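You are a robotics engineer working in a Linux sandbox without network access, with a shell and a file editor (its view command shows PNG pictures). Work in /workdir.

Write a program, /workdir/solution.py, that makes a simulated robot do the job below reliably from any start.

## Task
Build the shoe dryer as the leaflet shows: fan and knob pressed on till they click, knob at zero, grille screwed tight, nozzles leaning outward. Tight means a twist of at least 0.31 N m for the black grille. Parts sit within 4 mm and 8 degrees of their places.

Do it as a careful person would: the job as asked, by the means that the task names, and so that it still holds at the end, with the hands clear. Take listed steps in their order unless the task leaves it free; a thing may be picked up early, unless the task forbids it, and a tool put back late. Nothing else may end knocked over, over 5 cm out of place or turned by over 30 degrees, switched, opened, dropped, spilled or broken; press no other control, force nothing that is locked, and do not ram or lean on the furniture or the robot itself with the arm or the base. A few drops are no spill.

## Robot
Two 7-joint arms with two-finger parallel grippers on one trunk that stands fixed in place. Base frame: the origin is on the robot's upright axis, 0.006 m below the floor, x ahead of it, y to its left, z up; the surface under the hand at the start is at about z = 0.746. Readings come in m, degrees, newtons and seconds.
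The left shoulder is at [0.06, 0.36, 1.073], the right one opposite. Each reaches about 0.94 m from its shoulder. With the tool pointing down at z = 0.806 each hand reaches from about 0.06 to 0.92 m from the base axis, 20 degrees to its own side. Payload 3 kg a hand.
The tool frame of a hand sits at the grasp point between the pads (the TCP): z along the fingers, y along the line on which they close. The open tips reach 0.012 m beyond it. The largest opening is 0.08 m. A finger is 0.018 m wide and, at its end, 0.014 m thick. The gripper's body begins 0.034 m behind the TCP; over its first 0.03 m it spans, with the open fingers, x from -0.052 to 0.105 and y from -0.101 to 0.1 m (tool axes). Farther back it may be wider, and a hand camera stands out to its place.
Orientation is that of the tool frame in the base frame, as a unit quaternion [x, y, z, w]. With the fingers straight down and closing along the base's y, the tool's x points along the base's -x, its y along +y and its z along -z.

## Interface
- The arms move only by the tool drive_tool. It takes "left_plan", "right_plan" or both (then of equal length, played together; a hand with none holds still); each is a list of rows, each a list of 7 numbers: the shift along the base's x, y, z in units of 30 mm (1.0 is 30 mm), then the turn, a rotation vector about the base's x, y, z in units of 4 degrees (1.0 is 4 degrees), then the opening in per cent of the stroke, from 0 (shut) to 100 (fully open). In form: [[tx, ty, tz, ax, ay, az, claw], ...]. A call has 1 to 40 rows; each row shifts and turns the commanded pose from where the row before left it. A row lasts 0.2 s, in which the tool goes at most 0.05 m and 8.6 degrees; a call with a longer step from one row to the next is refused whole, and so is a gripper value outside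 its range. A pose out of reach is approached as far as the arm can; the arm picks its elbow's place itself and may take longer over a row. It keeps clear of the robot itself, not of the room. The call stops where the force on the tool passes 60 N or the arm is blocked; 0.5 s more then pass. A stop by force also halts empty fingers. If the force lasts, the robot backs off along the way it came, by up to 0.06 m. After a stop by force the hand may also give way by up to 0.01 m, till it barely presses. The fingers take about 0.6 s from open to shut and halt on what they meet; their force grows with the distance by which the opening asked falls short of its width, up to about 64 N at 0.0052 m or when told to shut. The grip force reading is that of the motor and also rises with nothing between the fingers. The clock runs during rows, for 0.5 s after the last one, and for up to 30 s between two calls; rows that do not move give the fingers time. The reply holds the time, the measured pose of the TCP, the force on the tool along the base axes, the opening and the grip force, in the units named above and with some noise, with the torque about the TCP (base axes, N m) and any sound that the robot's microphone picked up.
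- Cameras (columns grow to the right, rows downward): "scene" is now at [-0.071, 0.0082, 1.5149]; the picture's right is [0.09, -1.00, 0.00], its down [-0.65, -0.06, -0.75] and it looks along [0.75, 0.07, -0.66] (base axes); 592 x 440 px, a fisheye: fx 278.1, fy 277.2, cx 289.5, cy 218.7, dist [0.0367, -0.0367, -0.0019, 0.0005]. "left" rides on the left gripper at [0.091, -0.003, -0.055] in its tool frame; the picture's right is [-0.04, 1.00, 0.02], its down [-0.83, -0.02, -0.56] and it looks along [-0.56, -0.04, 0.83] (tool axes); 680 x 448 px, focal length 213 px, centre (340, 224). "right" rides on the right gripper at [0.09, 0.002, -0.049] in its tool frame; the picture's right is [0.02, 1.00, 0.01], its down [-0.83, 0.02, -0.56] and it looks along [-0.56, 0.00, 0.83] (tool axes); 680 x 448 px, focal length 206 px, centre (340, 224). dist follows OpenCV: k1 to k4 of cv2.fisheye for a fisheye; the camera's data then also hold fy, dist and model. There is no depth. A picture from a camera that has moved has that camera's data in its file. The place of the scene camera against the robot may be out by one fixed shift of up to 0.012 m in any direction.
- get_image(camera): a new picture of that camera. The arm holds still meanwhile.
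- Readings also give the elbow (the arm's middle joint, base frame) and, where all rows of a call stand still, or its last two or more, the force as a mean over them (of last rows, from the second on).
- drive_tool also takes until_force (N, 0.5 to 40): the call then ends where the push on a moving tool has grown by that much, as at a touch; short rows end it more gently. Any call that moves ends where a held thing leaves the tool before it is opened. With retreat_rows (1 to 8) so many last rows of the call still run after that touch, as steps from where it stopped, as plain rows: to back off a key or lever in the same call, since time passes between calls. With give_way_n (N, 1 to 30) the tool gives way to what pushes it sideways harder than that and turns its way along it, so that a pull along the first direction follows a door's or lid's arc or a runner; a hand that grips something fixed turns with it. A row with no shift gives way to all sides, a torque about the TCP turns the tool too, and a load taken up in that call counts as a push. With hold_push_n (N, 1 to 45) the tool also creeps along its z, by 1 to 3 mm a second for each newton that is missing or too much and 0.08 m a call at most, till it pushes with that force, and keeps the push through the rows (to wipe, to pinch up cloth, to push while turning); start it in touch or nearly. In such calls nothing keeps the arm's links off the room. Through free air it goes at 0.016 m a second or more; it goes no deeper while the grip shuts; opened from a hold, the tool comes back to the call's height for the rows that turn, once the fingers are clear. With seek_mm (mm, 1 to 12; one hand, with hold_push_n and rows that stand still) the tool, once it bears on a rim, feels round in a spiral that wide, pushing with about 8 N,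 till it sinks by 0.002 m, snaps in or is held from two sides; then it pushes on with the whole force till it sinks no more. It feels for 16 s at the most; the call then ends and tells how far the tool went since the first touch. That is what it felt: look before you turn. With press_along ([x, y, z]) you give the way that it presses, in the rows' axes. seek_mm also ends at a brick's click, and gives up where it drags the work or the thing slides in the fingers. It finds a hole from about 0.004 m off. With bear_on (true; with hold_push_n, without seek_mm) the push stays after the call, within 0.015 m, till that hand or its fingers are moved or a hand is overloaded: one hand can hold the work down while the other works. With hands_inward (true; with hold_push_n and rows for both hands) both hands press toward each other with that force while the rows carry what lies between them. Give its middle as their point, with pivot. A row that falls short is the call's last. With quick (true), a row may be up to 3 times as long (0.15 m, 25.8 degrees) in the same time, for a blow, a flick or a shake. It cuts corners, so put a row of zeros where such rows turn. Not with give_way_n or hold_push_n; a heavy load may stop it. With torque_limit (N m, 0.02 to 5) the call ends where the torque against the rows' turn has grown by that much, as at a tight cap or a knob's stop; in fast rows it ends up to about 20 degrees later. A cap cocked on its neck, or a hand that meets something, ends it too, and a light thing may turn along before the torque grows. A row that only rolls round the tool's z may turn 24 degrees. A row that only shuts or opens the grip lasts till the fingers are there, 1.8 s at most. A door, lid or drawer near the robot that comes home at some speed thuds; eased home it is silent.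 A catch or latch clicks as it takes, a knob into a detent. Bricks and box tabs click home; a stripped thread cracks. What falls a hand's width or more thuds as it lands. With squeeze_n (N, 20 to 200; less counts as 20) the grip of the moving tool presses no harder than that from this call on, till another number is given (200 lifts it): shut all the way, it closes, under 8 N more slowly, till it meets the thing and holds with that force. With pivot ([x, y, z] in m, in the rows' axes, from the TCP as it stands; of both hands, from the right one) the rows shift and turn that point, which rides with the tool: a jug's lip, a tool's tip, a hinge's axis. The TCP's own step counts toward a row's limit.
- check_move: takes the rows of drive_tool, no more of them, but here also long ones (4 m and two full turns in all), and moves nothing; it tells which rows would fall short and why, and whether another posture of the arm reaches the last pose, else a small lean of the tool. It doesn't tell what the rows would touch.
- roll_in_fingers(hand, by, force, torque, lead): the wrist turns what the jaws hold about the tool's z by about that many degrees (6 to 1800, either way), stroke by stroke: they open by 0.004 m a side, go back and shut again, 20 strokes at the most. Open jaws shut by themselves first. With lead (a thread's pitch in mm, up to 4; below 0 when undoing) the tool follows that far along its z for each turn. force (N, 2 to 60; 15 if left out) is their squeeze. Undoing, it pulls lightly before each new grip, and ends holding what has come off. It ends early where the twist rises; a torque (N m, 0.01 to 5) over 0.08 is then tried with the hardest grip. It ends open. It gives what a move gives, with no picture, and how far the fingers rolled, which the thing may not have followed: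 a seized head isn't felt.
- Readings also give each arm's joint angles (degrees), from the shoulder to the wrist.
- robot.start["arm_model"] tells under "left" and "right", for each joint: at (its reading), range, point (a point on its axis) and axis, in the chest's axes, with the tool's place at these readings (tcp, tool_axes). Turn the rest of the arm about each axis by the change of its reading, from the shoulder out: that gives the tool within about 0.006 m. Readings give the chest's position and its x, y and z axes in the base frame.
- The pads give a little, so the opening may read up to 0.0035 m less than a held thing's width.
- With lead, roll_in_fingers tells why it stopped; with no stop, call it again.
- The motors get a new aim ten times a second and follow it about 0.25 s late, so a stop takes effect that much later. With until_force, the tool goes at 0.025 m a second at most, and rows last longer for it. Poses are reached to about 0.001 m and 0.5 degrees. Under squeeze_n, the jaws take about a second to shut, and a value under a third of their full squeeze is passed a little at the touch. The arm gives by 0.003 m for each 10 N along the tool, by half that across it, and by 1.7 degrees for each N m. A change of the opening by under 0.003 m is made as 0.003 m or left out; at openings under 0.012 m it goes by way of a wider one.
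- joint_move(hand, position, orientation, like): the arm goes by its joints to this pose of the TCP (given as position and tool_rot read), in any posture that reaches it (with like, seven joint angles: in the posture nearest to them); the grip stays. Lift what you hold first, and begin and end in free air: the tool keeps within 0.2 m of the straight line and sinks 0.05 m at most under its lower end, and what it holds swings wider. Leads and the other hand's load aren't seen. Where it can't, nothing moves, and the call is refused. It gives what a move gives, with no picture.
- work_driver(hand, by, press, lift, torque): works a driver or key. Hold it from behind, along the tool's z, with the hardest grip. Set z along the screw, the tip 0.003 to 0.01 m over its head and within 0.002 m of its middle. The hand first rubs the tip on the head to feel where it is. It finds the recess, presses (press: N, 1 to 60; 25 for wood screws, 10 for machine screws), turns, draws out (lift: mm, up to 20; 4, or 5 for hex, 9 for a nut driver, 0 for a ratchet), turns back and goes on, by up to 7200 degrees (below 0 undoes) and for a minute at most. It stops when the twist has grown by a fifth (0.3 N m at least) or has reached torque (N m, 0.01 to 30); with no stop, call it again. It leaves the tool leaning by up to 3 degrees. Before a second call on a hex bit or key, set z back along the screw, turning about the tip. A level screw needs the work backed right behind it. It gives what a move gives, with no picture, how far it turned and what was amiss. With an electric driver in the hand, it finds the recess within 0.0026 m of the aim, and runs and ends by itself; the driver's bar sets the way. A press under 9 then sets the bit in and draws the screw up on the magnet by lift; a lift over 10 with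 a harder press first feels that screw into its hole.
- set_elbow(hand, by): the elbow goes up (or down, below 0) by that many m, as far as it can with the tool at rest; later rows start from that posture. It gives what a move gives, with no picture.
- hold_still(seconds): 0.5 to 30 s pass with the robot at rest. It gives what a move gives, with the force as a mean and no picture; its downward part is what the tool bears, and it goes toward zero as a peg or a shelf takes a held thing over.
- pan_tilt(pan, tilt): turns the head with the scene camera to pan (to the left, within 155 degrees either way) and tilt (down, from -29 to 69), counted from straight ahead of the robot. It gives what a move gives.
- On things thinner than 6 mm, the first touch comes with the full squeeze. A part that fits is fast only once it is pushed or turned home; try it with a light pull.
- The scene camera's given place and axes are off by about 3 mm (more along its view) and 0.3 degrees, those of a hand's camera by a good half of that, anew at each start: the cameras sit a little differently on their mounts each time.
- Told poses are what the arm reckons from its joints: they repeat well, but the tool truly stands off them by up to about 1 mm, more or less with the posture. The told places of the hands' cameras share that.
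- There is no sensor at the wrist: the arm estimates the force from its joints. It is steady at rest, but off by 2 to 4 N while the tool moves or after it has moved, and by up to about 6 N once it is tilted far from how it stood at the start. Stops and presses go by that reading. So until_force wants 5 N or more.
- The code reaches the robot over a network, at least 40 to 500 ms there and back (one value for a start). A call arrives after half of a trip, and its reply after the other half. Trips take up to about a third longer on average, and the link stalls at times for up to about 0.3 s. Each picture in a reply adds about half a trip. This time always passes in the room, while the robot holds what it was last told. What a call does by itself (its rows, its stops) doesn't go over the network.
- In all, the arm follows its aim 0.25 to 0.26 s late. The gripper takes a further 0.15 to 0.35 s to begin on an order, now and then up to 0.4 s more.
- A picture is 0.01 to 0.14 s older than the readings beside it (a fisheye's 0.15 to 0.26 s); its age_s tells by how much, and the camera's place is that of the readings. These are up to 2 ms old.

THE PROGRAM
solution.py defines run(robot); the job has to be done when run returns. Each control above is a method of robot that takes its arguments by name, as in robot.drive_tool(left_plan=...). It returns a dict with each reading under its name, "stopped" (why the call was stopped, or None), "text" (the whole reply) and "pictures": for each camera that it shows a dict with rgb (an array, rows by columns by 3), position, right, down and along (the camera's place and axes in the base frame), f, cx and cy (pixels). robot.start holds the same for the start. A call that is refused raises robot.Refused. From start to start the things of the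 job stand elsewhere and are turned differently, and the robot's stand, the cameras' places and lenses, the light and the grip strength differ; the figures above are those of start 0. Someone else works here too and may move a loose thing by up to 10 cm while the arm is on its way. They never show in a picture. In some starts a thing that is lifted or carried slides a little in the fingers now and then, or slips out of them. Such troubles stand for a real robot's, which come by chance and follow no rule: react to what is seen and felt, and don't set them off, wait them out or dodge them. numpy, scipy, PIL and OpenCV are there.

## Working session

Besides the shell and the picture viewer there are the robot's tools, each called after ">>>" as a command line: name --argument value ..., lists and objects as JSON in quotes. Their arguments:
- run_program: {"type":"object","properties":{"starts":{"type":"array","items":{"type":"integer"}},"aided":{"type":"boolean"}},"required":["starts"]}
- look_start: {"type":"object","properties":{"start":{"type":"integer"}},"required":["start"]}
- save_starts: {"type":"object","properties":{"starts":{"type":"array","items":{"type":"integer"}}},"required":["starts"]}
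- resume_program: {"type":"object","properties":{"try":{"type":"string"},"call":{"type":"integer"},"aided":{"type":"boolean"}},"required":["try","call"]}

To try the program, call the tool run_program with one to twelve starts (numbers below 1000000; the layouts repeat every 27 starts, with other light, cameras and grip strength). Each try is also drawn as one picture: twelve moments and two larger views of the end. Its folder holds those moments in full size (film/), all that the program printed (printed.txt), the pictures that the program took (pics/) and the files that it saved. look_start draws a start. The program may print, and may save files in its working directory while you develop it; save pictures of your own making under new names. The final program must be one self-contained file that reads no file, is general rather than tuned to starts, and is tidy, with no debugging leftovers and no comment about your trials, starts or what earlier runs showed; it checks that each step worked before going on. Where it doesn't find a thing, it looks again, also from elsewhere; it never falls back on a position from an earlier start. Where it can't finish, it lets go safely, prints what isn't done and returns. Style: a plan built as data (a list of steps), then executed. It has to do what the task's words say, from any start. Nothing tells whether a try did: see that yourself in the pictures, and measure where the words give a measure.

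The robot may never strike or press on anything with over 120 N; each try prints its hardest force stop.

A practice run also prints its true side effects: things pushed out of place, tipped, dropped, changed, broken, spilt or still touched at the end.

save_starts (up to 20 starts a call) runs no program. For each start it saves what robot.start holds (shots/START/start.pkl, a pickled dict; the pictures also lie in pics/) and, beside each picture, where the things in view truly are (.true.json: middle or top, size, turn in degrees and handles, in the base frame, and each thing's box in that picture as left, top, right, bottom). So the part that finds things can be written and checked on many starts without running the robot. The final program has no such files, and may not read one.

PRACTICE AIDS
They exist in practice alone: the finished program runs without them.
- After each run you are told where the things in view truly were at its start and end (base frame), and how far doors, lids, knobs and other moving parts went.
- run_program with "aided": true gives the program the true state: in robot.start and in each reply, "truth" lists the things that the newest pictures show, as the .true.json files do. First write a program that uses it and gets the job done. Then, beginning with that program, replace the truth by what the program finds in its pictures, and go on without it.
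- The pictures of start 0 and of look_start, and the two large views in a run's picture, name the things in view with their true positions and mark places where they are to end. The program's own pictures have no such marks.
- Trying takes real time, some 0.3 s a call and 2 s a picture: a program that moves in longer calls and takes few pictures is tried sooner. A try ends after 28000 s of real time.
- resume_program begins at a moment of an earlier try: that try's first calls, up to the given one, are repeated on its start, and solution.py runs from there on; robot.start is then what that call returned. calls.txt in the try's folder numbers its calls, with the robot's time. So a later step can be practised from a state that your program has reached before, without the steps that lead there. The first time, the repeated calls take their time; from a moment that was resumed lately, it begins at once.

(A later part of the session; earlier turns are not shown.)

```bash
cd /workdir; sed -n 1,440p src/p4.py
```

```text
# ----------------------------------------------------------------------------------------------------- the robot

LEANT, SHORT, DROPPED = "the arm touched something", "out of reach", "the part has left the fingers"


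class Rig:
    """The robot's controls in terms of poses."""

    def __init__(self, robot):
        self.robot, self.reading = robot, robot.start
        self.mounts = {hand: np.eye(4) for hand in HANDS}
        self.asked = {hand: self.opening(hand) for hand in HANDS}
        self.aim = {hand: self.pose(hand) for hand in HANDS}  # the commanded pose, which the measured one wavers about
        self.idle = {hand: np.zeros(3) for hand in HANDS}     # what the force reads without a touch
        self.clicked = False

    def call(self, control, **arguments):
        try:
            reply = getattr(self.robot, control)(**arguments)
        except self.robot.Refused as refusal:
            raise Setback(f"{control} was refused: {refusal}") from refusal
        self.reading = {**self.reading, **reply}
        heard = reply["text"].partition("heard:")[2].partition("\n")[0]
        self.clicked |= "snap" in heard or "click" in heard
        return reply

    def pose(self, hand):
        return tool_pose(self.reading, hand)

    def opening(self, hand):
        return self.reading[hand + "_gripper_width"] * 1000

    def force(self, hand):
        return np.array(self.reading[hand + "_contact_force"])

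    def look(self, hand):
        return View(hand, self.call("get_image", camera=hand)["pictures"][hand], self.reading, self.mounts)

    def play(self, hand, changes, **options):
        """Drives the tool by rows of shifts and turns. Returns why it was stopped or fell short, if it did."""
        claw = float(min(100, self.asked[hand] / 0.8))
        rows = [[*map(float, change / np.repeat((30, 4), 3)), claw] for change in changes]
        for first in range(0, len(rows), 40):
            reply = self.call("drive_tool", **{hand + "_plan": rows[first:first + 40]}, **options)
            lag = way(self.pose(hand), reduce(nudged, changes[first:first + 40], self.aim[hand]))
            self.aim[hand] = nudged(self.pose(hand), 0.75 * lag * (not reply["stopped"] and norm(lag) < 2))
            if "left the tool" in reply["text"]:
                self.call("hold_still", seconds=1)
                if not self.asked[hand] and self.opening(hand) < 5:
                    raise Setback(DROPPED)
            if "leant on" in reply["text"]:
                return LEANT
            if reply["stopped"] or (SHORT in reply["text"] and norm(lag) > 5):
                return reply["stopped"] or SHORT
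        return None

    def drive(self, hand, *poses, pace=40, **options):
        """Drives the tool through the poses at so many mm a row."""
        poses = np.array([self.aim[hand], *poses])
        legs = way(poses[:-1], poses[1:])
        times = np.cumsum([0, *np.maximum(norm(legs[:, :3], axis=1) / pace, norm(legs[:, 3:], axis=1) / 8) + 1e-6])
        at = np.interp(np.linspace(0, times[-1], int(times[-1]) + 2), times, np.arange(len(poses)))
        leg = np.minimum(at.astype(int), len(legs) - 1)
        stops = nudged(poses[leg], legs[leg] * (at - leg)[:, None])
        return self.play(hand, way(stops[:-1], stops[1:]), **options)

    def reach(self, hand, pose, pace=20, within=1.1):
        """Goes straight to a pose through free air, and makes up for what the arm falls short of it."""
        for _ in range(3):
            miss = way(self.pose(hand), pose)
            if norm(miss * np.repeat((1, 1.5), 3)) < within:
                return
            stopped = self.drive(hand, pose, pace=pace)
            if stopped == LEANT or stopped and norm(way(self.pose(hand), pose)) > 4 + within:
                raise Setback(f"the {hand} arm stopped: {stopped}")

    def lower(self, hand, pose, force=6):
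        """Goes down to a pose till the tool touches something. Returns how far above the pose it stands."""
        self.idle[hand] = self.force(hand)
        if self.drive(hand, pose, pace=5, until_force=force) == LEANT:
            raise Setback(LEANT)
        return self.pose(hand)[2, 3] - pose[2, 3]

    def weigh(self, hand):
        """The mean force on the tool at rest."""
        self.call("hold_still", seconds=1)
        return self.force(hand)

    def push(self, hand, force, rows=3, **options):
        force = float(force + self.idle[hand][2])
        return self.play(hand, np.zeros((rows, 6)), hold_push_n=force, press_along=[0, 0, -1], **options)

    def twist(self, hand, by):
        """Turns clockwise under a push. Returns whether the torque ended the turn."""
        rows = np.tile((0, 0, 0, 0, 0, -1.6), (int(by / 1.6) + 1, 1))
        return "torque" in (self.play(hand, rows, hold_push_n=20, torque_limit=0.55) or "")

    def bear(self, hand, force):
        """Goes from a touch to a push of so many newtons straight down, or back to a touch."""
        for _ in range(6):
            excess = self.force(hand) - self.idle[hand] - (0, 0, force)
            if norm(excess) < 3 or (not force and excess[2] < 2):
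                return
            self.play(hand, [np.append(np.clip(excess * (0.08, 0.08, 0.26), -5, 12), (0, 0, 0))])

    def grip(self, hand, opening):
        self.asked[hand] = opening
        self.play(hand, np.zeros((1, 6)))

    def raise_elbow(self, hand):
        """Swings the elbow back up if it has strayed to a side."""
        top = links(hand, posture(hand, self.pose(hand))[0])[0][:3, 3]
        stray = top - np.multiply(self.reading[hand + "_elbow"], 1000)
        if norm(stray) > 70 and stray[2] > 10:
            self.call("set_elbow", hand=hand, by=float(stray[2] / 1000))

    def straighten(self, hand, pose):
        """Goes by the joints to a pose close by, with the elbow right on top."""
        self.call("joint_move", hand=hand, position=(pose[:3, 3] / 1000).tolist(),
                  orientation=Rotation.from_matrix(pose[:3, :3]).as_quat().tolist(),
                  like=np.insert(posture(hand, pose)[0], 2, 0).tolist())
        self.aim[hand] = self.pose(hand)

    def travel(self, hand, goal, terrain, load=(), within=2):
        """Goes up, over the terrain and down to the goal. load: points of what the hand holds, in the tool frame."""
        points = np.concatenate([finger_points(self.opening(hand)), finger_points(self.asked[hand]), BODY_POINTS, *load])
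        path = terrain.path(hand, self.pose(hand), goal, points, bool(load))
        if terrain.headroom(moved(self.pose(hand), points), 24) < 10:
            self.drive(hand, path[0], pace=25)
        for stretch in np.array_split(path, len(path) // 14 + 1):
            stopped = self.drive(hand, *stretch)
            self.raise_elbow(hand)
            if stopped and norm(way(self.pose(hand), stretch[-1])) > 15:
                raise Setback(f"the {hand} arm stopped: {stopped}")
        self.reach(hand, within_reach(hand, goal), pace=30, within=within)


# -------------------------------------------------------------------------------------------- what is on the table

BOARD = 8    # the thickness of the boards that most parts stand on
SURE = 0.33  # the likeness from which a thing counts as seen
# Where a hand looks at first: from the base ahead and to its own side, the tool's turn and tilt, and its distance.
SURVEY = ((0, 30, 70, 15, 230), (-20, 0, -20, -25, 230), (0, 60, -125, 0, 220),
          (20, 330, -85, 12, 290), (20, 330, 0, 15, 290), (40, 330, 60, 0, 280))


class Scene:
    """Finds the base, the leaflet and the parts, and keeps track of them."""

    def __init__(self, rig):
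        self.rig, self.base, self.leaflet = rig, None, None
        self.table = 741.0
        self.home = np.eye(4)  # under the base as it was found, with x along that of its axes which leads ahead
        self.shapes, self.loose, self.seated = {}, [], {}
        self.bumps = []  # where the fingers have met something that was not seen

    def things(self, *without):
        return [t for t in (self.base, self.leaflet, *self.loose, *self.seated.values()) if t and t not in without]

    def terrain(self, *without, plus=(), level=None):
        return Terrain([*self.things(*without), *plus], level or self.table, self.bumps, self.home)

    def seat(self, step, about=0):
        return self.base.pose @ shift(*np.multiply(step.seat, self.base.shape.scale)) @ turn(z=about)

    def free_places(self, parts, aside):
        """Poses in which such parts rest on the bare table in front of the base, about so far to either side."""
        shape, rests = parts[0].shape, []
        for pose in [*turn(*np.transpose(shape.kind.rests[:3] + (OVERTURNED,) * shape.kind.reversible)),
                     *(shift(*-part.pose[:3, 3]) @ part.pose for part in map(levelled, parts))]:
            rests += [pose] * all(angle(pose[2], rest[2]) > 15 for rest in rests)
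        turned = (turn(z=np.arange(0, 360, 30))[:, None] @ rests).reshape(-1, 4, 4) @ shift(*-shape.middle)
        turned = shift(z=self.table - moved(turned, shape.corners)[..., 2].min(1)) @ turned
        spots = lattice(range(-300, -200, 30), range(-180, 181, 30), 0)
        cost = abs(abs(spots[:, 1]) - aside) + 3 * np.maximum(abs(spots[:, 1]) + spots[:, 0] + 120, 0)
        spots = moved(self.home, spots) * (1, 1, 0)
        taken = np.concatenate([moved(t.pose, t.shape.skin[:500]) for t in self.things()] + self.bumps) * (1, 1, 0)
        cost += 600 * ramp(cKDTree(taken).query(spots)[0], 140, 30) ** 2 + 0.2 * abs(spots[:, 1])
        return (shift(*spots[np.argsort(cost)[:2]].T)[:, None] @ turned).reshape(-1, 4, 4)

    def missing(self):
        wanted = [step.kind for step in PLAN if step.name not in self.seated]
        return [kind for kind in KINDS for _ in range(wanted.count(kind) - sum(t.shape.name == kind for t in self.loose))]

    def fly(self, hand, pose):
        """Takes an empty hand to a pose, high enough for things that have not been found if the arm can rise so far."""
        try:
            self.rig.travel(hand, pose, self.terrain(level=self.table + 150), within=15)
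        except Setback as setback:
            if SHORT not in str(setback) or not self.shapes:
                raise
            self.rig.travel(hand, pose, self.terrain(), within=15)

    def park(self, hand):
        pose = parked(hand, self.home)
        if norm(way(self.rig.pose(hand), pose)) > 30:
            self.fly(hand, pose @ turn(z=posture(hand, self.rig.pose(hand))[0][5] - posture(hand, pose)[0][5]))
            self.rig.straighten(hand, pose)

    def look_at(self, hand, x, y, about, tilt, distance):
        """A picture of a spot on the table from as near to the given viewpoint as the hand can get."""
        self.park(OTHER[hand])
        inward, up, turned = lattice(np.linspace(-0.6, 0.6, 49), range(0, 200, 20), (-40, -20, 0, 20, 40)).T
        spots = (x, y) + np.outer(inward, shoulder(hand)[:2] - (x, y))
        poses = shift(*spots.T, self.table + up) @ turn(z=about + turned) @ turn(y=180 - tilt) @ shift(z=-distance)
        (joints, strain), terrain = posture(hand, poses), self.terrain()
        points = moved(poses, np.concatenate([finger_points(80)[::4], BODY_POINTS]))
        clearance = np.minimum(terrain.headroom(points, 60), terrain.arm_headroom(hand, joints))
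        free = (clearance > 30) & terrain.has_room(hand, joints) & (poses[:, 0, 3] > 340)
        cost = np.where(free, strain + 15 * abs(inward) + 0.02 * up + 0.05 * abs(turned), np.inf)
        if cost.min() < np.inf:
            self.rig.asked[hand] = 80
            self.fly(hand, poses[cost.argmin()])
        return self.rig.look(hand)

    def plausible(self, thing):
        """Whether a thing can be there: the leaflet behind the base, a part on the table or the base and clear of the leaflet."""
        if thing.shape.name in ("base", "leaflet"):
            return not self.base or moved(inv(thing.pose), self.base.middle)[0, 0] < -130

        def within(pose, middle, reach):
            return (abs(moved(inv(pose), thing.middle)[0, :2] - middle) < reach).all()

        high = thing.foot > self.table + 30
        return (within(self.home, (-35, 0), (415, 650)) and within(self.base.pose, 0, 130 if high else 95) == high
                and not (self.leaflet and within(self.leaflet.pose, (210, 0), (200, 225))))

    def search(self, shape, views, area, levels, spread=(3, 3, 3, 4, 4, 10), anyhow=False, rounds=3):
        """The thing of this shape, not yet known, that the views show best; None if they show none."""
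        known, found = self.things(), [(0, None)]
        for count in range(rounds + 2 * anyhow):
            if max(score for score, _ in found) < 1.6 * SURE:
                guesses = list(filter(self.plausible, sightings(shape, views, known, area, levels, count >= rounds)))
                fits = [recognise(guess, views, known, spread) for guess in guesses[:10 if count == 1 else 4]]
                found += [(score, thing) for score, thing in fits if self.plausible(thing)]
        score, thing = max(found, key=lambda pair: pair[0])
        return thing if score > SURE * (0.7 if shape.name in ("grille", "base") else 1) else None

    def find_leaflet(self, views):
        (x, y, _), before, self.leaflet = self.base.middle, self.leaflet, None
        self.leaflet = self.search(Shape("leaflet", 1), views, ((x + 100, x + 550), (y - 500, y + 700)), [self.table + 7],
                                   (14, 14, 2, 0.3, 0.3, 4), rounds=6) or before

    def overview(self):
        """Finds the base and the leaflet roughly, from high above the near side of the table."""
        for hand in HANDS:
            self.rig.drive(hand, shift(z=max(0, 1100 - self.rig.pose(hand)[2, 3])) @ self.rig.pose(hand))
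        for ahead, aside in ((480, 220), (540, 300), (430, 170), (520, 180)):
            for hand in HANDS:
                self.fly(hand, shift(ahead, aside * SIDE[hand], 1130) @ turn(y=168))
            views, self.base, self.leaflet = [self.rig.look(hand) for hand in HANDS], None, None
            base = self.search(Shape("base", 0.96), views, ((350, 1000), (-500, 600)), [self.table], (8, 8, 6, 0, 0, 8))
            if base:
                self.base = calibrate(base, views, [])
                self.table = self.base.pose[2, 3]
                self.find_leaflet(views)
            if self.leaflet:
                return
        if not self.base:
            raise Setback("the base is not to be seen")

    def survey(self):
        """Looks over the whole table, measures the base and the cameras, and finds the parts."""
        self.loose = []
        self.overview()
        x, y, _ = self.base.middle
        self.home = max(self.base.pose @ turn(z=(0, 90, 180, 270)), key=lambda pose: pose[0, 0])
        views = [self.look_at(hand, x + ahead, y + aside * SIDE[hand], about * SIDE[hand], tilt, distance)
                 for hand in HANDS for ahead, aside, about, tilt, distance in SURVEY]
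        self.base = calibrate(as_marked(self.base, views, [], lambda twin: 0), views, [])
        if any((likeness(self.base, [view], []) or 1) < 0.15 for view in views):
            raise Setback("the pictures do not agree on the base")
        self.shapes = {kind: Shape(kind, self.base.shape.scale) for kind in KINDS}
        self.table = self.base.pose[2, 3]
        self.find_leaflet(views)
        self.find_missing(views, ((x - 350, x + 400), (y - 650, y + 650)))
        self.base = calibrate(self.base, views, self.loose)
        self.table = self.base.pose[2, 3]

    def find_missing(self, views, area, anyhow=False):
        """Adds the parts that the views show; anyhow: also those that lie askew or on the base."""
        levels = [self.table, self.table + BOARD, self.table + 60 * self.base.shape.scale][:2 + anyhow]
        for kind in self.missing():
            thing = self.search(self.shapes[kind], views, area, levels, anyhow=anyhow)
            if thing:
                self.loose.append(thing)

    def look_around(self, spot, step=None, anyhow=False):
        """Looks at a spot from three sides and brings up to date what is known of the things around it."""
        x, y = spot[:2]
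        hand = "left" if y > 0 else "right"
        views = [self.look_at(hand, x, y, about * SIDE[hand], 12, RANDOM.uniform(210, 280))
                 for about in RANDOM.uniform(-105, -65) + np.array([0, 75, 150])]
        for thing in self.things(self.leaflet):
            distance = norm(thing.middle[:2] - (x, y))
            least = SURE * (0.55 if thing not in self.loose else 1.6 if distance < 20 else 0.9)
            if distance < 200 and not self.follow(thing, views, least=least):
                self.lose(thing, views)
        if step and step.kind in self.missing() and norm(self.seat(step)[:2, 3] - (x, y)) < 140:
            self.find_seated(step, views)
        self.find_missing(views, ((x - 250, x + 250), (y - 250, y + 250)), anyhow)

    def lose(self, thing, views):
        """Forgets a part that is gone. The base is looked for nearby."""
        if thing is self.base:
            (x, y, _), seated = thing.middle, self.seated
            self.base, self.seated = None, {}
            found = self.search(thing.shape, views, ((x - 200, x + 200), (y - 200, y + 200)), [thing.foot], (8, 8, 1, 0, 0, 8))
            self.base, self.seated = thing, seated
            self.put(thing, (found or thing).pose)
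        elif thing.shape.name not in ("fan", "filter", "grille") or "grille" not in self.seated:
            self.loose = [t for t in self.loose if t is not thing]
            self.seated = {name: t for name, t in self.seated.items() if t is not thing}

    def find_seated(self, step, views):
        """Takes the step's part as seated if the views show it in its seat."""
        guess = Thing(self.shapes[step.kind], self.seat(step, step.turns[0]))
        score, thing = recognise(guess, views, self.things(), (1, 1, 3, 1, 1, 5))
        if score > SURE and norm(thing.middle[:2] - guess.middle[:2]) < 4:
            self.seated.setdefault(step.name, thing)

    def put(self, thing, pose):
        for seated in self.seated.values() if thing is self.base else ():
            seated.pose = pose @ inv(thing.pose) @ seated.pose
        thing.pose = pose

    def follow(self, thing, views, held=(), least=0.55 * SURE):
        """Corrects the pose of a thing by a little. False where the views don't show it there."""
        others, anchor = [*self.things(thing), *held], None
        if thing is self.base:
            spread = (3, 3, 0.3, 0.01, 0.01, 2)
        elif thing in self.loose:
            spread = (2.5, 2.5, 0.6, 0.3, 0.3, 4)
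        else:
            spread, anchor = (0.4, 0.4, 2, 0.6, 0.6, 2), thing.pose @ shift(z=thing.shape.middle[2] * (1 - thing.pose[2, 2]))
        again = fit(thing, views, others, spread, anchor)
        score = likeness(again, views, others, coloured=0.5 * (thing in self.loose))
        if score is not None and score > least:
            self.put(thing, again.pose)
        return score is None or score > least


# ------------------------------------------------------------------------------------------------------- the job

class Job:
    """Carries out the steps of the plan."""

    def __init__(self, robot):
        self.rig = Rig(robot)
        self.scene = Scene(self.rig)
        self.grips, self.done, self.setbacks = {}, set(), dict.fromkeys(PLAN, 0)
        self.holder = None   # the hand that holds a part
        self.held = None     # that part, with its pose in the tool frame
        self.picked = None   # the same part as it stood before
        self.concern = None  # the spot to look at after a setback
        self.aside = []      # parts that have been put out of the way
        self.unseen = []     # the kinds of part that the last search did not find
        self.sunk = 0        # how far the thread has drawn its part down

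    def run(self):
        for step in iter(self.next_step, None):
            try:
                self.prepare(step, self.setbacks[step])
                if step is self.next_step():
                    self.carry_out(step)
            except Setback as setback:
                print(f"{step.name}: {setback}")
                self.setbacks[step] += 1
                if self.setbacks[step] > 11:
                    return

    def next_step(self):
        self.done &= set(self.scene.seated)
        return next((step for step in PLAN if step.name not in self.done), None)

    def withdraw(self):
        for action in (self.let_go, *(lambda hand=hand: self.scene.park(hand) for hand in HANDS)):
            try:
                action()
            except Setback as setback:
                print(f"withdrawing: {setback}")

    def prepare(self, step, setbacks):
        """Frees the hands and makes sure that the parts are known."""
        scene, concern = self.scene, self.concern
        if setbacks:
            self.withdraw()
            self.let_go()
        if not scene.shapes:
            scene.survey()
        if concern is not None:
            scene.look_around(concern, step, anyhow=setbacks > 0)
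        self.concern = None
        for ahead, aside in ((0, 0), (0, -300), (0, 300), (-200, -200), (-200, 200), (150, -450), (0, 500)):
            at_hand = step.name in scene.seated or any(thing.shape.name == step.kind for thing in scene.loose)
            if at_hand and scene.missing() in ([], self.unseen):
                break
            scene.look_around(moved(scene.home, (ahead, aside, 0))[0], step, anyhow=True)
        self.unseen = scene.missing()

    def carry_out(self, step):
        for _ in range(8):
            if step.name not in self.scene.seated:
                part, moves = self.route(step)
                for move in moves:
                    getattr(self, move.action)(step, move, part)
        if step.name not in self.scene.seated:
            raise Setback("the part was set down too often")
        getattr(self, step.finish)(step, self.scene.seated[step.name])
        self.done.add(step.name)
        self.concern, self.rig.clicked = None, False
        if not self.next_step():
            self.scene.look_around(self.scene.base.middle)

    # Choosing the moves

    def grips_of(self, shape):
        if shape.name not in self.grips:
            self.grips[shape.name] = Grips(shape)
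        return self.grips[shape.name]

    def pick_costs(self, parts, *without):
        terrains = (self.scene.terrain(part, *without, level=min(part.foot, self.scene.table + BOARD)) for part in parts)
        return np.concatenate([self.grips_of(p.shape).costs([p.pose], t, from_above) for p, t in zip(parts, terrains)])

    def in_the_way(self, parts, further=True):
        """Yields the things that bar the most open grip on any of these parts, and then those that hem them in."""
        scene = self.scene
        near = [t for t in (*scene.loose, scene.base) if t not in parts and min(norm(t.middle - p.middle) for p in parts) < 350]
        free = self.pick_costs(parts, *near)
        bars = [np.isinf(self.pick_costs(parts, *(t for t in near if t is not thing))) for thing in near]
        best = np.argmin(free + sum(bar * (8 if t in (scene.base, *self.aside) else 4) for t, bar in zip(near, bars)))
        barring = [thing for thing, bar in zip(near, bars) if bar.flat[best] and free.flat[best] < np.inf]
        yield from barring
        for thing in barring if further else ():
            yield from self.in_the_way([thing], further=False)

    def forethought(self, step):
```

```bash
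cd /workdir; sed -n 440,900p src/p4.py
```

```text
    def forethought(self, step):
        """Yields the things that have to be moved while the dryer is still low."""
        scene, to_come = self.scene, [s for s in PLAN if s.name not in self.scene.seated]
        parts = [Thing(scene.shapes[s.kind], scene.seat(s, s.turns[0])) for s in to_come]
        bare, built = scene.terrain(*scene.loose), scene.terrain(*scene.loose, plus=parts)
        if any(Router(self.grips_of(p.shape), "insert", [p.pose], bare).cost.min() > 3 for s, p in zip(to_come, parts) if s.onto):
            yield scene.base
        for part in scene.loose if parts[to_come.index(step)].top > scene.base.top + 50 else ():
            now, later = (self.grips_of(part.shape).costs([part.pose], terrain, from_above).min() for terrain in (bare, built))
            if later >= max(4, now + 1) and self.setbacks[step] < 5:
                yield part
                yield from self.in_the_way([part])

    def route(self, step):
        """The thing to take next for this step and the moves to make with it."""
        scene, shape = self.scene, self.scene.shapes[step.kind]
        parts = [thing for thing in scene.loose if thing.shape is shape]
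        if not parts:
            raise Setback("the part is not to be seen")
        for found in filter(None, map(self.way_aside, self.forethought(step))):
            return found
        seats = scene.seat(step, step.turns)
        if shape.kind.reversible:
            seats = np.concatenate([seats, seats @ shape.about_middle(turn(*OVERTURNED))])
        router = Router(self.grips_of(shape), "insert", seats, scene.terrain())
        turns = Rotation.random(400, random_state=RANDOM).as_rotvec(degrees=True)
        in_air = shift(450, np.clip(scene.home[1, 3] / 2, -50, 120), scene.table + 210) @ turn(*turns.T) @ shift(*-shape.middle)
        on_table = scene.free_places(parts, 0)
        return router.route(parts, self.pick_costs(parts), on_table, in_air) or self.make_room(parts)

    def make_room(self, parts):
        scene, away = self.scene, -np.sign(parts[0].middle[1])
        beside = norm(parts[0].middle - scene.base.middle) < 280
        for thing in [*self.in_the_way(parts), *parts] + [scene.base] * int(beside):
            found = self.way_aside(thing, away)
            if found:
                return found
        self.concern, self.aside, scene.bumps = parts[0].middle, [], []
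        scene.loose.remove(parts[0])
        raise Setback("no hand can bring the part to its seat")

    def way_aside(self, thing, side=0):
        """What to take hold of and the moves that bring a thing toward the free front of the table, if there are any."""
        if self.aside.count(thing) > 1 + 2 * abs(side) * (thing is self.scene.base):
            return None
        found = self.by_sliding(side) if thing is self.scene.base else self.by_carrying(thing) or self.by_dragging(thing)
        self.aside += [thing] * bool(found)
        return found

    def by_sliding(self, side):
        """The base is drawn forward, and a little to the given side, by a socket or by a duct that stands in one."""
        scene, base = self.scene, self.scene.base
        ahead, aside, _ = moved(inv(scene.home), base.middle)[0]
        handles = [base, *(thing for thing in scene.seated.values() if thing.shape.kind.reversible)]
        costs = [self.pick_costs([t])[0] + self.grips_of(t.shape).askew + (t.top - base.top) / 20 for t in handles]
        handle, total = min(zip(handles, costs), key=lambda pair: pair[1].min())
        h, g = np.unravel_index(total.argmin(), total.shape)
        for across in (35 * side * (side * aside < 50), 0):
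            slide = scene.home @ shift(-45, across) @ inv(scene.home)
            free = Terrain(scene.loose, scene.table).headroom(moved(slide @ base.pose, base.shape.skin), 2) >= 0
            if free and ahead > -65 - 60 * abs(side) and total.min() < np.inf:
                return handle, [Move("draw", HANDS[h], g, slide @ handle.pose)]
        return None

    def by_carrying(self, part):
        router = Router(self.grips_of(part.shape), "set_down", self.scene.free_places([part], 150), self.scene.terrain())
        total = self.pick_costs([part])[0] + router.cost
        h, g = np.unravel_index(total.argmin(), total.shape)
        return (part, [Move("pick", HANDS[h], g, part.pose), *router.chain[h, g]]) if total.min() < np.inf else None

    def by_dragging(self, part):
        """The drag after which a part is easiest to take, be it with the things around it or once they are gone."""
        scene, tools = self.scene, pokes(part)
        if part.top > scene.table + 62 or self.pick_costs([part]).min() < np.inf:
            return None
        terrains = scene.terrain(part, level=part.foot), scene.terrain(*scene.things(scene.leaflet), level=part.foot)
        offsets = np.concatenate([np.zeros((1, 3)), *(circle(length, 0, 16) for length in (30, 50, 70, 100))])
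        swept = moved(part.pose, part.shape.skin[:300]) + np.multiply.outer((0.25, 0.5, 0.75, 1), offsets[:, None])
        offsets = offsets[(terrains[0].headroom(swept, 2).min(0) > -3) | ~offsets.any(1)]
        picks = [self.grips_of(part.shape).costs(shift(*offsets.T) @ part.pose, t, from_above).min((1, 2)) for t in terrains]
        costs = np.minimum(picks, 12).sum(0) + norm(offsets, axis=1) / 100
        for offset in offsets[np.argsort(costs)[:(costs < costs[0]).sum()]]:
            total = 5 * tools[:, 2, 2] + [sum(terrains[0].cost(hand, at, np.zeros(len(at))) for at in (tools, shift(*offset) @ tools))
                                          for hand in HANDS]
            if total.min() < np.inf:
                h, g = np.unravel_index(total.argmin(), total.shape)
                return part, [Move("drag", HANDS[h], g, shift(*offset) @ part.pose)]
        return None

    def best_grip(self, part):
        """The hand and the grip with which to work on a part where it is."""
        grips = self.grips_of(part.shape)
        total = self.pick_costs([part])[0] + grips.askew + grips.poorness
        if total.min() == np.inf:
            raise Setback("no hand gets at the part")
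        h, g = np.unravel_index(total.argmin(), total.shape)
        return HANDS[h], g

    # Keeping an eye on things

    @property
    def carried(self):
        return Thing(self.held.shape, self.rig.pose(self.holder) @ self.held.pose)

    def check_hold(self):
        self.concern = self.carried.middle
        if self.rig.opening(self.holder) < 5:
            self.holder = self.held = None
            raise Setback(DROPPED)

    def follow_held(self, view, strained=False):
        """Measures how the part sits in the fingers. strained: it has borne a load and may well have slid."""
        self.check_hold()
        part, tool, others = self.carried, self.rig.pose(self.holder), self.scene.things()
        steady, slid = (fit(part, [view], others, spread, tool)
                        for spread in ((0.3, 0.7, 0.2, 0.3, 0.1, 0.7), (3, 0.7, 4, 1, 6, 1.5)))
        scores = [likeness(thing, [view], others, coloured=0) or SURE for thing in (steady, slid)]
        spots = [view.pixel(moved(view.inward @ thing.pose, part.shape.core)) for thing in (steady, slid)]
        if max(scores) < 0.5 * SURE:
            raise Setback("the part does not sit in the fingers as it should")
        has_slid = scores[1] > scores[0] + 0.06 and np.percentile(norm(spots[1] - spots[0], axis=1), 80) > 3 * (not strained)
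        part = slid if has_slid else steady
        try:
            self.check_marks(part, view, others)
        finally:
            self.held.pose = inv(tool) @ part.pose

    def check_marks(self, part, view, others):
        before, part.pose = part.pose, as_marked(part, [view], others, lambda twin: 0.04 * (twin is part)).pose
        if norm(way(before, part.pose)[3:]) > 22:
            self.concern = None
            raise Setback(f"the {part.shape.name} is turned another way than it seemed")

    def watch(self, hand, *things):
        """Takes a picture and follows the held part and these things in it."""
        view = self.rig.look(hand)
        if self.held:
            self.follow_held(view)
        for thing in things:
            self.concern = thing.middle
            if not self.scene.follow(thing, [view], [self.carried] if self.held else []):
                raise Setback(f"the {thing.shape.name} is not where it was")
            if thing in self.scene.loose:
                self.check_marks(thing, view, self.scene.things(thing))
        return view

    # Handling a part

    def approach(self, hand, part, grip, opening):
        """Brings the open fingers down to a grip on the part. Returns by how much they have stopped short."""
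        rig, scene = self.rig, self.scene
        watched = [scene.base] * (part in scene.seated.values()) + [part]
        self.concern = part.middle
        scene.park(OTHER[hand])
        rig.asked[hand] = opening
        rise = max(part.top - (part.pose @ grip)[2, 3], 0)
        rig.travel(hand, raised(part.pose @ grip, rise + 35), scene.terrain())
        self.watch(hand, *watched)
        rig.reach(hand, within_reach(hand, raised(part.pose @ grip, rise + 18)))
        for _ in range(2):
            short = rig.lower(hand, part.pose @ grip)
            if short < 2:
                break
        self.watch(hand, *watched)
        return short

    def close_on(self, hand, width):
        self.rig.grip(hand, 0)
        if not -5.5 < self.rig.opening(hand) - width < 3:
            self.rig.grip(hand, width + Grips.SLACK)
            raise Setback("the fingers did not close on the part")

    def take_hold(self, hand, part, g):
        rig, grips = self.rig, self.grips_of(part.shape)
        try:
            short = self.approach(hand, part, grips.poses[g], grips.openings[g])
            tips = moved(rig.pose(hand), finger_points(rig.opening(hand)))
            if short > np.clip((part.top - tips[:, 2].min()) / 2.5, 4, 8):
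                self.scene.bumps.append(tips[tips[:, 2] < tips[:, 2].min() + 3])
                raise Setback("the fingers met something on the way down")
            rig.reach(hand, shift(z=short + 0.5 if short > 1.5 else 0) @ part.pose @ grips.poses[g], pace=5)
            if short < 1.5:
                rig.idle[hand] = rig.weigh(hand)
            self.close_on(hand, grips.widths[g])
        except Setback as setback:
            if LEANT in str(setback):
                self.scene.bumps.append(self.scene.terrain().lowest_of_arm(hand, rig.pose(hand)))
            self.back_out(hand, part)
            raise

    def back_out(self, hand, part):
        height = part.top + 35 - self.rig.pose(hand)[2, 3]
        if height > 3:
            self.rig.drive(hand, within_reach(hand, raised(self.rig.pose(hand), height)), pace=12)

    def lift_off(self, hand, part):
        """Opens the fingers and lifts them off the part."""
        rig = self.rig
        rig.bear(hand, 0)
        rig.grip(hand, rig.opening(hand) + Grips.SLACK + 1)
        self.back_out(hand, part)

    def release(self):
        """Leaves the held part where it is, and returns it."""
        self.rig.bear(self.holder, 0)
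        hand, part = self.holder, self.held
        part.pose = self.carried.pose
        self.holder = self.held = None
        self.lift_off(hand, part)
        return part

    def carry(self, place):
        """Takes the held part to a pose in free air."""
        try:
            self.rig.travel(self.holder, place @ inv(self.held.pose), self.scene.terrain(),
                            [moved(self.held.pose, self.held.shape.skin[:400])])
        finally:
            self.check_hold()

    def let_go(self):
        """Puts a part that is still held down on the table, in the way that takes the least tipping."""
        if not self.held:
            return
        self.check_hold()
        hand, places = self.holder, self.scene.free_places([self.picked], 0)
        tools = places @ inv(self.held.pose)
        cost = self.scene.terrain().cost(hand, shift(z=3) @ tools, np.full(len(tools), self.rig.opening(hand) + Grips.SLACK))
        place = places[np.argmin(np.minimum(cost, 50) + 5 * tools[:, 2, 2])]
        self.carry(shift(z=30) @ place)
        self.rig.lower(hand, shift(z=-10) @ place @ inv(self.held.pose))
        self.scene.loose.append(self.release())

    # The moves

    def pick(self, step, move, part):
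        rig, hand = self.rig, move.hand
        self.take_hold(hand, part, move.grip)
        self.scene.loose.remove(part)
        self.picked = Thing(part.shape, part.pose)
        on_peg = part.shape.kind.hollow and abs(part.pose[2, 2]) > 0.9 and part.foot > self.scene.table + BOARD / 2
        self.holder, self.held, part.pose = hand, part, inv(rig.pose(hand)) @ part.pose
        start = rig.pose(hand)
        if not self.lifts_alone(hand) and on_peg:
            self.work_off(hand, start)

    def lifts_alone(self, hand):
        """Lifts the held part by more than a peg's height. The weight and the wood grain tell if its board comes along."""
        rig, before = self.rig, self.watch(hand)
        rig.reach(hand, shift(z=17) @ rig.pose(hand), pace=6, within=3)
        load, stays = (rig.idle[hand] - rig.weigh(hand))[2], ground_stays(self.picked, before, self.watch(hand))
        return load < 1.7 + 5 * stays

    def work_off(self, hand, start):
        """Rocks a part that sits tight on its peg slowly about its foot, so that the board's weight draws the peg out."""
        rig, foot, width = self.rig, shift(*self.picked.pose[:2, 3], self.picked.foot), self.rig.opening(hand)
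        leans = shift(z=13) @ foot @ turn(*np.outer(self.picked.pose[:3, 0], (0, 5, -5, 0))) @ inv(foot) @ start
        board = self.scene.table + BOARD
        for count in range(1, 21):
            rig.reach(hand, leans[0], pace=6, within=3)
            rig.drive(hand, *leans, pace=0.5)
            slipping = rig.opening(hand) < width - 1.5
            if slipping or count % 5 == 0:
                alone = self.lifts_alone(hand)
                self.follow_held(rig.look(hand), strained=True)
                if alone and self.carried.foot > board + 18:
                    return
                if slipping or self.carried.foot < self.picked.foot + 23:
                    break
        back = shift(*(self.picked.pose - self.carried.pose)[:2, 3], min(0, board + 5 - self.carried.foot))
        rig.drive(hand, back @ rig.pose(hand), pace=3, until_force=10)
        self.release()
        raise Setback("the part is not yet off its peg")

    def draw(self, step, move, handle):
        """Slides the base over the table."""
        rig, hand, base = self.rig, move.hand, self.scene.base
        self.take_hold(hand, handle, move.grip)
        start = rig.pose(hand)
        rig.drive(hand, move.place @ inv(handle.pose) @ start, pace=5, until_force=25)
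        self.scene.put(base, shift(*(rig.pose(hand) - start)[:2, 3]) @ base.pose)
        self.lift_off(hand, handle)
        self.scene.look_around(base.middle)

    def drag(self, step, move, part):
        """Slides a part that can't be gripped over the table, under the shut fingertips, as long as they stay on it."""
        rig, hand = self.rig, move.hand
        self.approach(hand, part, inv(part.pose) @ shift(z=-4) @ pokes(part)[move.grip], 0)
        rig.push(hand, 8)
        stretch, level = shift(*(move.place - part.pose)[:2, 3] / 5), rig.pose(hand)[2, 3]
        for _ in range(5):
            rig.drive(hand, stretch @ rig.pose(hand), pace=3, hold_push_n=8, press_along=[0, 0, -1])
            if rig.pose(hand)[2, 3] < level - BOARD - 2:
                break
            part.pose = stretch @ part.pose
        self.back_out(hand, part)
        self.scene.look_around(part.middle, anyhow=True)

    def set_down(self, step, move, part):
        rig, hand = self.rig, move.hand
        self.carry(shift(z=25) @ move.place)
        self.watch(hand)
        tool = move.place @ inv(self.held.pose)
        rig.reach(hand, shift(z=14) @ tool)
        rig.lower(hand, shift(z=-8) @ tool)
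        self.scene.loose.append(self.release())
        part.pose = shift(z=part.foot - self.scene.table if part.foot > self.scene.table + 4 else 0) @ move.place
        self.watch(hand, part)

    def hand_over(self, step, move, part):
        rig, giver, taker, grips = self.rig, self.holder, move.hand, self.grips_of(part.shape)
        grip = grips.poses[move.grip]
        self.scene.park(taker)
        self.carry(shift(y=120 * SIDE[giver]) @ move.place)
        self.watch(giver)
        rig.asked[taker] = grips.openings[move.grip] + 6
        rig.travel(taker, move.place @ grip @ shift(z=-50), self.scene.terrain())
        try:
            rig.reach(giver, move.place @ inv(self.held.pose))
            for back in (-25, 0):
                self.check_hold()
                seen = fit(self.carried, [rig.look(taker)], [], (1.5, 1.5, 1.5, 1, 1, 1))
                rig.reach(taker, seen.pose @ grip @ shift(z=back), pace=8)
            self.close_on(taker, grips.widths[move.grip])
            self.holder, part.pose = taker, inv(rig.pose(taker)) @ seen.pose
            rig.grip(giver, rig.opening(giver) + 16)
        finally:
            free = giver if self.holder == taker else taker
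            rig.drive(free, rig.pose(free) @ shift(z=-55), pace=12)
            for hand in (giver, taker):
                rig.drive(hand, shift(y=80 * SIDE[hand]) @ rig.pose(hand))
            self.scene.park(free)
        self.watch(taker)

    def insert(self, step, move, part):
        """Lowers the part into its seat. On the rim of a firm seat it feels its way, on a wobbly one it tries close by."""
        rig, scene, hand = self.rig, self.scene, move.hand
        carriers = [scene.base] + ([scene.seated[step.onto]] if step.onto else [])
        local, depth = inv(carriers[-1].pose) @ move.place, step.depth * part.shape.scale
        entered = max(0.62 * depth, depth - 4)
        self.carry(shift(z=max(depth + 22, scene.base.top + 12 - scene.seat(step)[2, 3])) @ move.place)
        rig.clicked = False
        for attempt in range(30 if step.onto else 5):
            self.watch(hand, *carriers)
            tool = shift(*RANDOM.normal(0, 0.8 * ramp(attempt, 1, 6), 2)) @ carriers[-1].pose @ local @ inv(self.held.pose)
            rig.reach(hand, shift(z=depth + 5) @ tool, pace=10)
            if attempt:
                if rig.lower(hand, shift(z=-7) @ tool) - 7 > entered and not step.onto:
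                    rig.push(hand, 8, seek_mm=4)
                    rig.bear(hand, 0)
                self.check_hold()
                if (rig.pose(hand) - tool)[2, 3] < -5:
                    raise Setback("the part meets no seat")
                if (rig.pose(hand) - tool)[2, 3] < entered:
                    break
                rig.drive(hand, shift(z=depth + 5 - (rig.pose(hand) - tool)[2, 3]) @ rig.pose(hand), pace=5, until_force=8)
        else:
            raise Setback("the part does not go in")
        for force in (12, 20, 30):
            if (rig.pose(hand) - tool)[2, 3] > 2.2 and step.finish == "rest":
                rig.bear(hand, force)
        height = max(0, (rig.pose(hand) - tool)[2, 3])
        scene.seated[step.name] = self.release()
        part.pose = shift(z=height) @ carriers[-1].pose @ local
        self.gauge(step, hand, part)

    # Finishing a step

    def gauge(self, step, hand, part):
        """Sees how high a part stands in its seat."""
        scene = self.scene
        view, others = self.watch(hand, scene.base), scene.things(part)
        heights = np.arange(0, step.depth, 1.5) + scene.seat(step)[2, 3] - part.foot
        part.pose = max(shift(z=heights) @ part.pose, key=lambda pose: (
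            likeness(Thing(part.shape, pose), [view], others, coloured=0) or 0) - 0.001 * pose[2, 3])
        if not scene.follow(part, [view]):
            raise Setback("the part is not in its seat")
        if step.kind == "knob":
            self.check_marks(part, view, others)

    def set_pointer(self, step, knob):
        """Turns the knob in its seat till it points as the leaflet shows."""
        for tries_left in (3, 2, 1, 0):
            error = way(knob.pose, self.scene.seat(step, step.turns[0]))[5]
            if abs(error) < 7 - tries_left:
                return
            if tries_left:
                hand, g = self.best_grip(knob)
                self.take_hold(hand, knob, g)
                grip = inv(knob.pose) @ self.rig.pose(hand)
                poses = knob.pose @ turn(z=np.linspace(0, error, 12)) @ grip
                self.rig.play(hand, way(poses[:-1], poses[1:]), torque_limit=0.4)
                knob.pose = self.rig.pose(hand) @ inv(grip)
                self.lift_off(hand, knob)
                self.gauge(step, hand, knob)
        raise Setback("the knob does not point at zero")

    def rest(self, step, part):
        """Makes sure that the part is right down in its seat."""
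        for force in (15, 30, 45, None):
            if part.foot - self.scene.seat(step)[2, 3] < 2.5:
                return
            if force:
                hand, g = self.best_grip(part)
                self.take_hold(hand, part, g)
                self.rig.bear(hand, force)
                self.lift_off(hand, part)
                self.gauge(step, hand, part)
        raise Setback("the part does not go right down")

    def click(self, step, part):
        """Presses on the part with shut fingers till it clicks."""
        rig, grips = self.rig, self.grips_of(part.shape)
        if step.kind == "knob":
            self.set_pointer(step, part)
        if rig.clicked:
            return
        hand, g = self.best_grip(part)
        tips = moved(grips.poses[g], finger_points(0.0))
        lowest = tips[tips[:, 2] < tips[:, 2].min() + 1].mean(0)
        self.approach(hand, part, shift(*2 * part.shape.middle - lowest - (0, 0, 1)) @ grips.poses[g], 0)
        for force in (15, 30, 42, 52):
            if not rig.clicked:
                rig.bear(hand, force)
        self.lift_off(hand, part)
        if not rig.clicked:
            raise Setback("there was no click")

    def screw(self, step, part):
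        """Turns the part clockwise, as far as the wrist goes with each grip, till it is tight."""
        rig, grips = self.rig, self.grips_of(part.shape)
        straight = np.flatnonzero(grips.askew < 0.01)
        for _ in range(7):
            ways = [(LIMITS[hand][1, 5] - joints[5], hand, g) for hand in HANDS for g in straight
                    for joints, strain in [posture(hand, part.pose @ grips.poses[g])] if strain < np.inf]
            if not ways:
                raise Setback("no hand gets at the part")
            room, hand, g = max(ways, key=lambda w: w[0] + 200 * np.sign(SIDE[w[1]] * (part.middle[1] + 20)))
            self.take_hold(hand, part, g)
            rig.push(hand, 20)
            start = rig.pose(hand)
            tight = rig.twist(hand, min(room, 240)) and rig.twist(hand, 14)
            self.sunk += (start - rig.pose(hand))[2, 3]
            part.pose = rig.pose(hand) @ inv(start) @ part.pose
            self.lift_off(hand, part)
            if tight and self.sunk > 1.2:
                return
        raise Setback("the thread does not take")


def run(robot):
    job = Job(robot)
    job.run()
    job.withdraw()
    left = [step.name for step in PLAN if step.name not in job.done]
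    print("Not done: " + ", ".join(left) if left else "The shoe dryer is built.")
```

```bash
cd /workdir/dev; cat t10.py; echo ------; cat t9.py; echo -----; cat build.sh; cat rs.sh; cat lg.sh; grep -n "ROUTE\|!!\|== STEP\|passed its limit" ../runs/049_start105/log.txt | cut -c1-220 | head -80
```

```text
from rp import *
x='049_105'
ks=sorted(int(f.split('snap')[1][:-4]) for f in glob.glob(rundir(x)+'/snap*.pkl')); print(ks)
R=records(x,372); ns=[n for n in range(358,372) if R[n][0]=='get_image']; j=snap(x,371); sc=j.scene
vs=[view(R,n,j) for n in ns]; sc.find_missing(vs,((700,1100),(50,450)),True)
part=sc.loose[-1]; print(part.pose,part.top-sc.table,sc.leaflet.pose[:3,3])
sheet([draw(v,[part,sc.leaflet]) for v in vs[:2]],2,'a',ns)
------
from rp import *
x='043_55'
j=snap(x,878); sc=scene=j.scene; R=records(x,896)
ns=[n for n in range(880,896) if R[n][0]=='get_image']; print(ns)
vs=[view(R,n,j) for n in ns]; sc.loose=[]
sc.find_missing(vs,((700,1100),(250,700)),True); part=sc.loose[0]
print(part.pose,part.foot,part.top,sc.table,sc.home)
import pickle
terrains = scene.terrain(part, level=part.foot), scene.terrain(*scene.things(scene.leaflet), level=part.foot)
tools=pokes(part)
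c=terrains[0].cost('left',tools,np.zeros(len(tools))); print(c.reshape(24,7).T, tools[0])
print(posture('left',tools)[1].reshape(24,7).T)
print(j.way_aside(part))
sheet([draw(v,[part]) for v in vs],2,'a',ns)
-----
#!/bin/sh
cd /workdir; cat src/p[0-9].py > dev/main.py
if [ "$1" = final ]; then cp dev/main.py solution.py; elif [ -n "$1" ]; then cat dev/main.py dev/hook.py > solution.py; [ "$1" != hook ] && cat dev/$1.py >> solution.py; fi; true
#!/bin/bash
# rs.sh RUN_START CALL [max setbacks]
cat > /workdir/dev/r.py <<F
_H.resume='/workdir/runs/${1/_/_start}/snap$2.pkl'
_pr = Job.prepare; _cnt = [0]
def _prep(self, step, setbacks):
    _cnt[0] += setbacks > 0
    if _cnt[0] > ${3:-0}: raise SystemExit
    _pr(self, step, setbacks)
Job.prepare = _prep
F
/workdir/dev/build.sh r
#!/bin/bash
# lg.sh RUN_START FROM TO [grep -v pattern]
d=$(ls -d /workdir/runs/${1/_/_start} | tail -1)
awk -v a=$2 -v b=$3 '/^ +[0-9]+ /{n=$1} n>=a&&n<=b' $d/log.txt | grep -Ev "${4:-ZZZ}" | sed -E 's/ +/ /g; s/\[ /[/g; s/ \]/]/g; s/stopped in row ([0-9]+) \((right|left) hand\): /STOP\1 /; s/the force on the tool changed by as much as was asked.*/force/' | cut -c1-${W:-190}
1:== STEP fan 0 call 0 t 0 cpu 0
76:  ROUTE fan [638.7  64.4 769.8] pick left g76 lean0 insert left g76 lean0
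155:== STEP filter 0 call 116 t 164.1 cpu 100
156:  ROUTE filter [505.9 683.2 764.5] pick left g32 lean0 insert left g32 lean0
192:== STEP grille 0 call 139 t 186.8 cpu 101
193:  ROUTE grille [516.5 494.6 772.8] pick left g24 lean0 insert left g24 lean0
273:== STEP knob 0 call 198 t 292.6 cpu 104
274:  ROUTE knob [574.  583.9 765.1] pick left g126 lean10 insert left g126 lean10
339:== STEP first cartridge 0 call 245 t 338.1 cpu 108
340:  ROUTE cartridge [627.2 -45.8 781.2] pick left g202 lean0 insert left g202 lean0
367:  264 t359 L insert/lower/drive  10 [ -0.4   0.4 -45.1] until_force=6 -> [649.5 387.1 821.6] F [ 0.3 -0.2 -0.1] Tz 0.12 w23.5 E42 stops so far: 1, the hardest at 60 N stopped in row 10 (left hand): the force on the t
375:== STEP second cartridge 0 call 267 t 361.4 cpu 110
376:  ROUTE cartridge [866.8 -32.4 780.4] pick right g253 lean30 set_down right g253 lean30
416:  ROUTE cartridge [400.6 258.8 772.3] pick left g95 lean10 insert left g95 lean10
462:== STEP first long duct 0 call 332 t 453.4 cpu 125
463:  ROUTE long duct [828.3  57.7 825.5] pick left g17 lean10 insert left g17 lean10
501:== STEP second long duct 0 call 357 t 485.7 cpu 130
502:!! second long duct: no hand can bring the part to its seat
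503:== STEP second long duct 1 call 357 t 485.7 cpu 147
519:!! second long duct: no hand can bring the part to its seat
520:== STEP second long duct 2 call 371 t 526.7 cpu 156
540:!! second long duct: no hand can bring the part to its seat
541:== STEP second long duct 3 call 389 t 564.0 cpu 164
560:!! second long duct: no hand can bring the part to its seat
561:== STEP second long duct 4 call 406 t 599.8 cpu 172
580:!! second long duct: no hand can bring the part to its seat
581:== STEP second long duct 5 call 423 t 638.6 cpu 180
600:!! second long duct: no hand can bring the part to its seat
601:== STEP second long duct 6 call 440 t 674.6 cpu 186
619:!! second long duct: no hand can bring the part to its seat
620:== STEP second long duct 7 call 456 t 704.2 cpu 192
639:!! second long duct: no hand can bring the part to its seat
640:== STEP second long duct 8 call 473 t 737.7 cpu 198
660:!! second long duct: no hand can bring the part to its seat
661:== STEP second long duct 9 call 491 t 774.5 cpu 204
679:!! second long duct: no hand can bring the part to its seat
680:== STEP second long duct 10 call 507 t 806.7 cpu 210
700:!! second long duct: no hand can bring the part to its seat
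701:== STEP second long duct 11 call 525 t 840.4 cpu 216
720:!! second long duct: no hand can bring the part to its seat
727:!! Not done: second long duct, first high nozzle, second high nozzle, first short duct, second short duct, first low nozzle, second low nozzle
728:!! time 889.9 cpu 221
```

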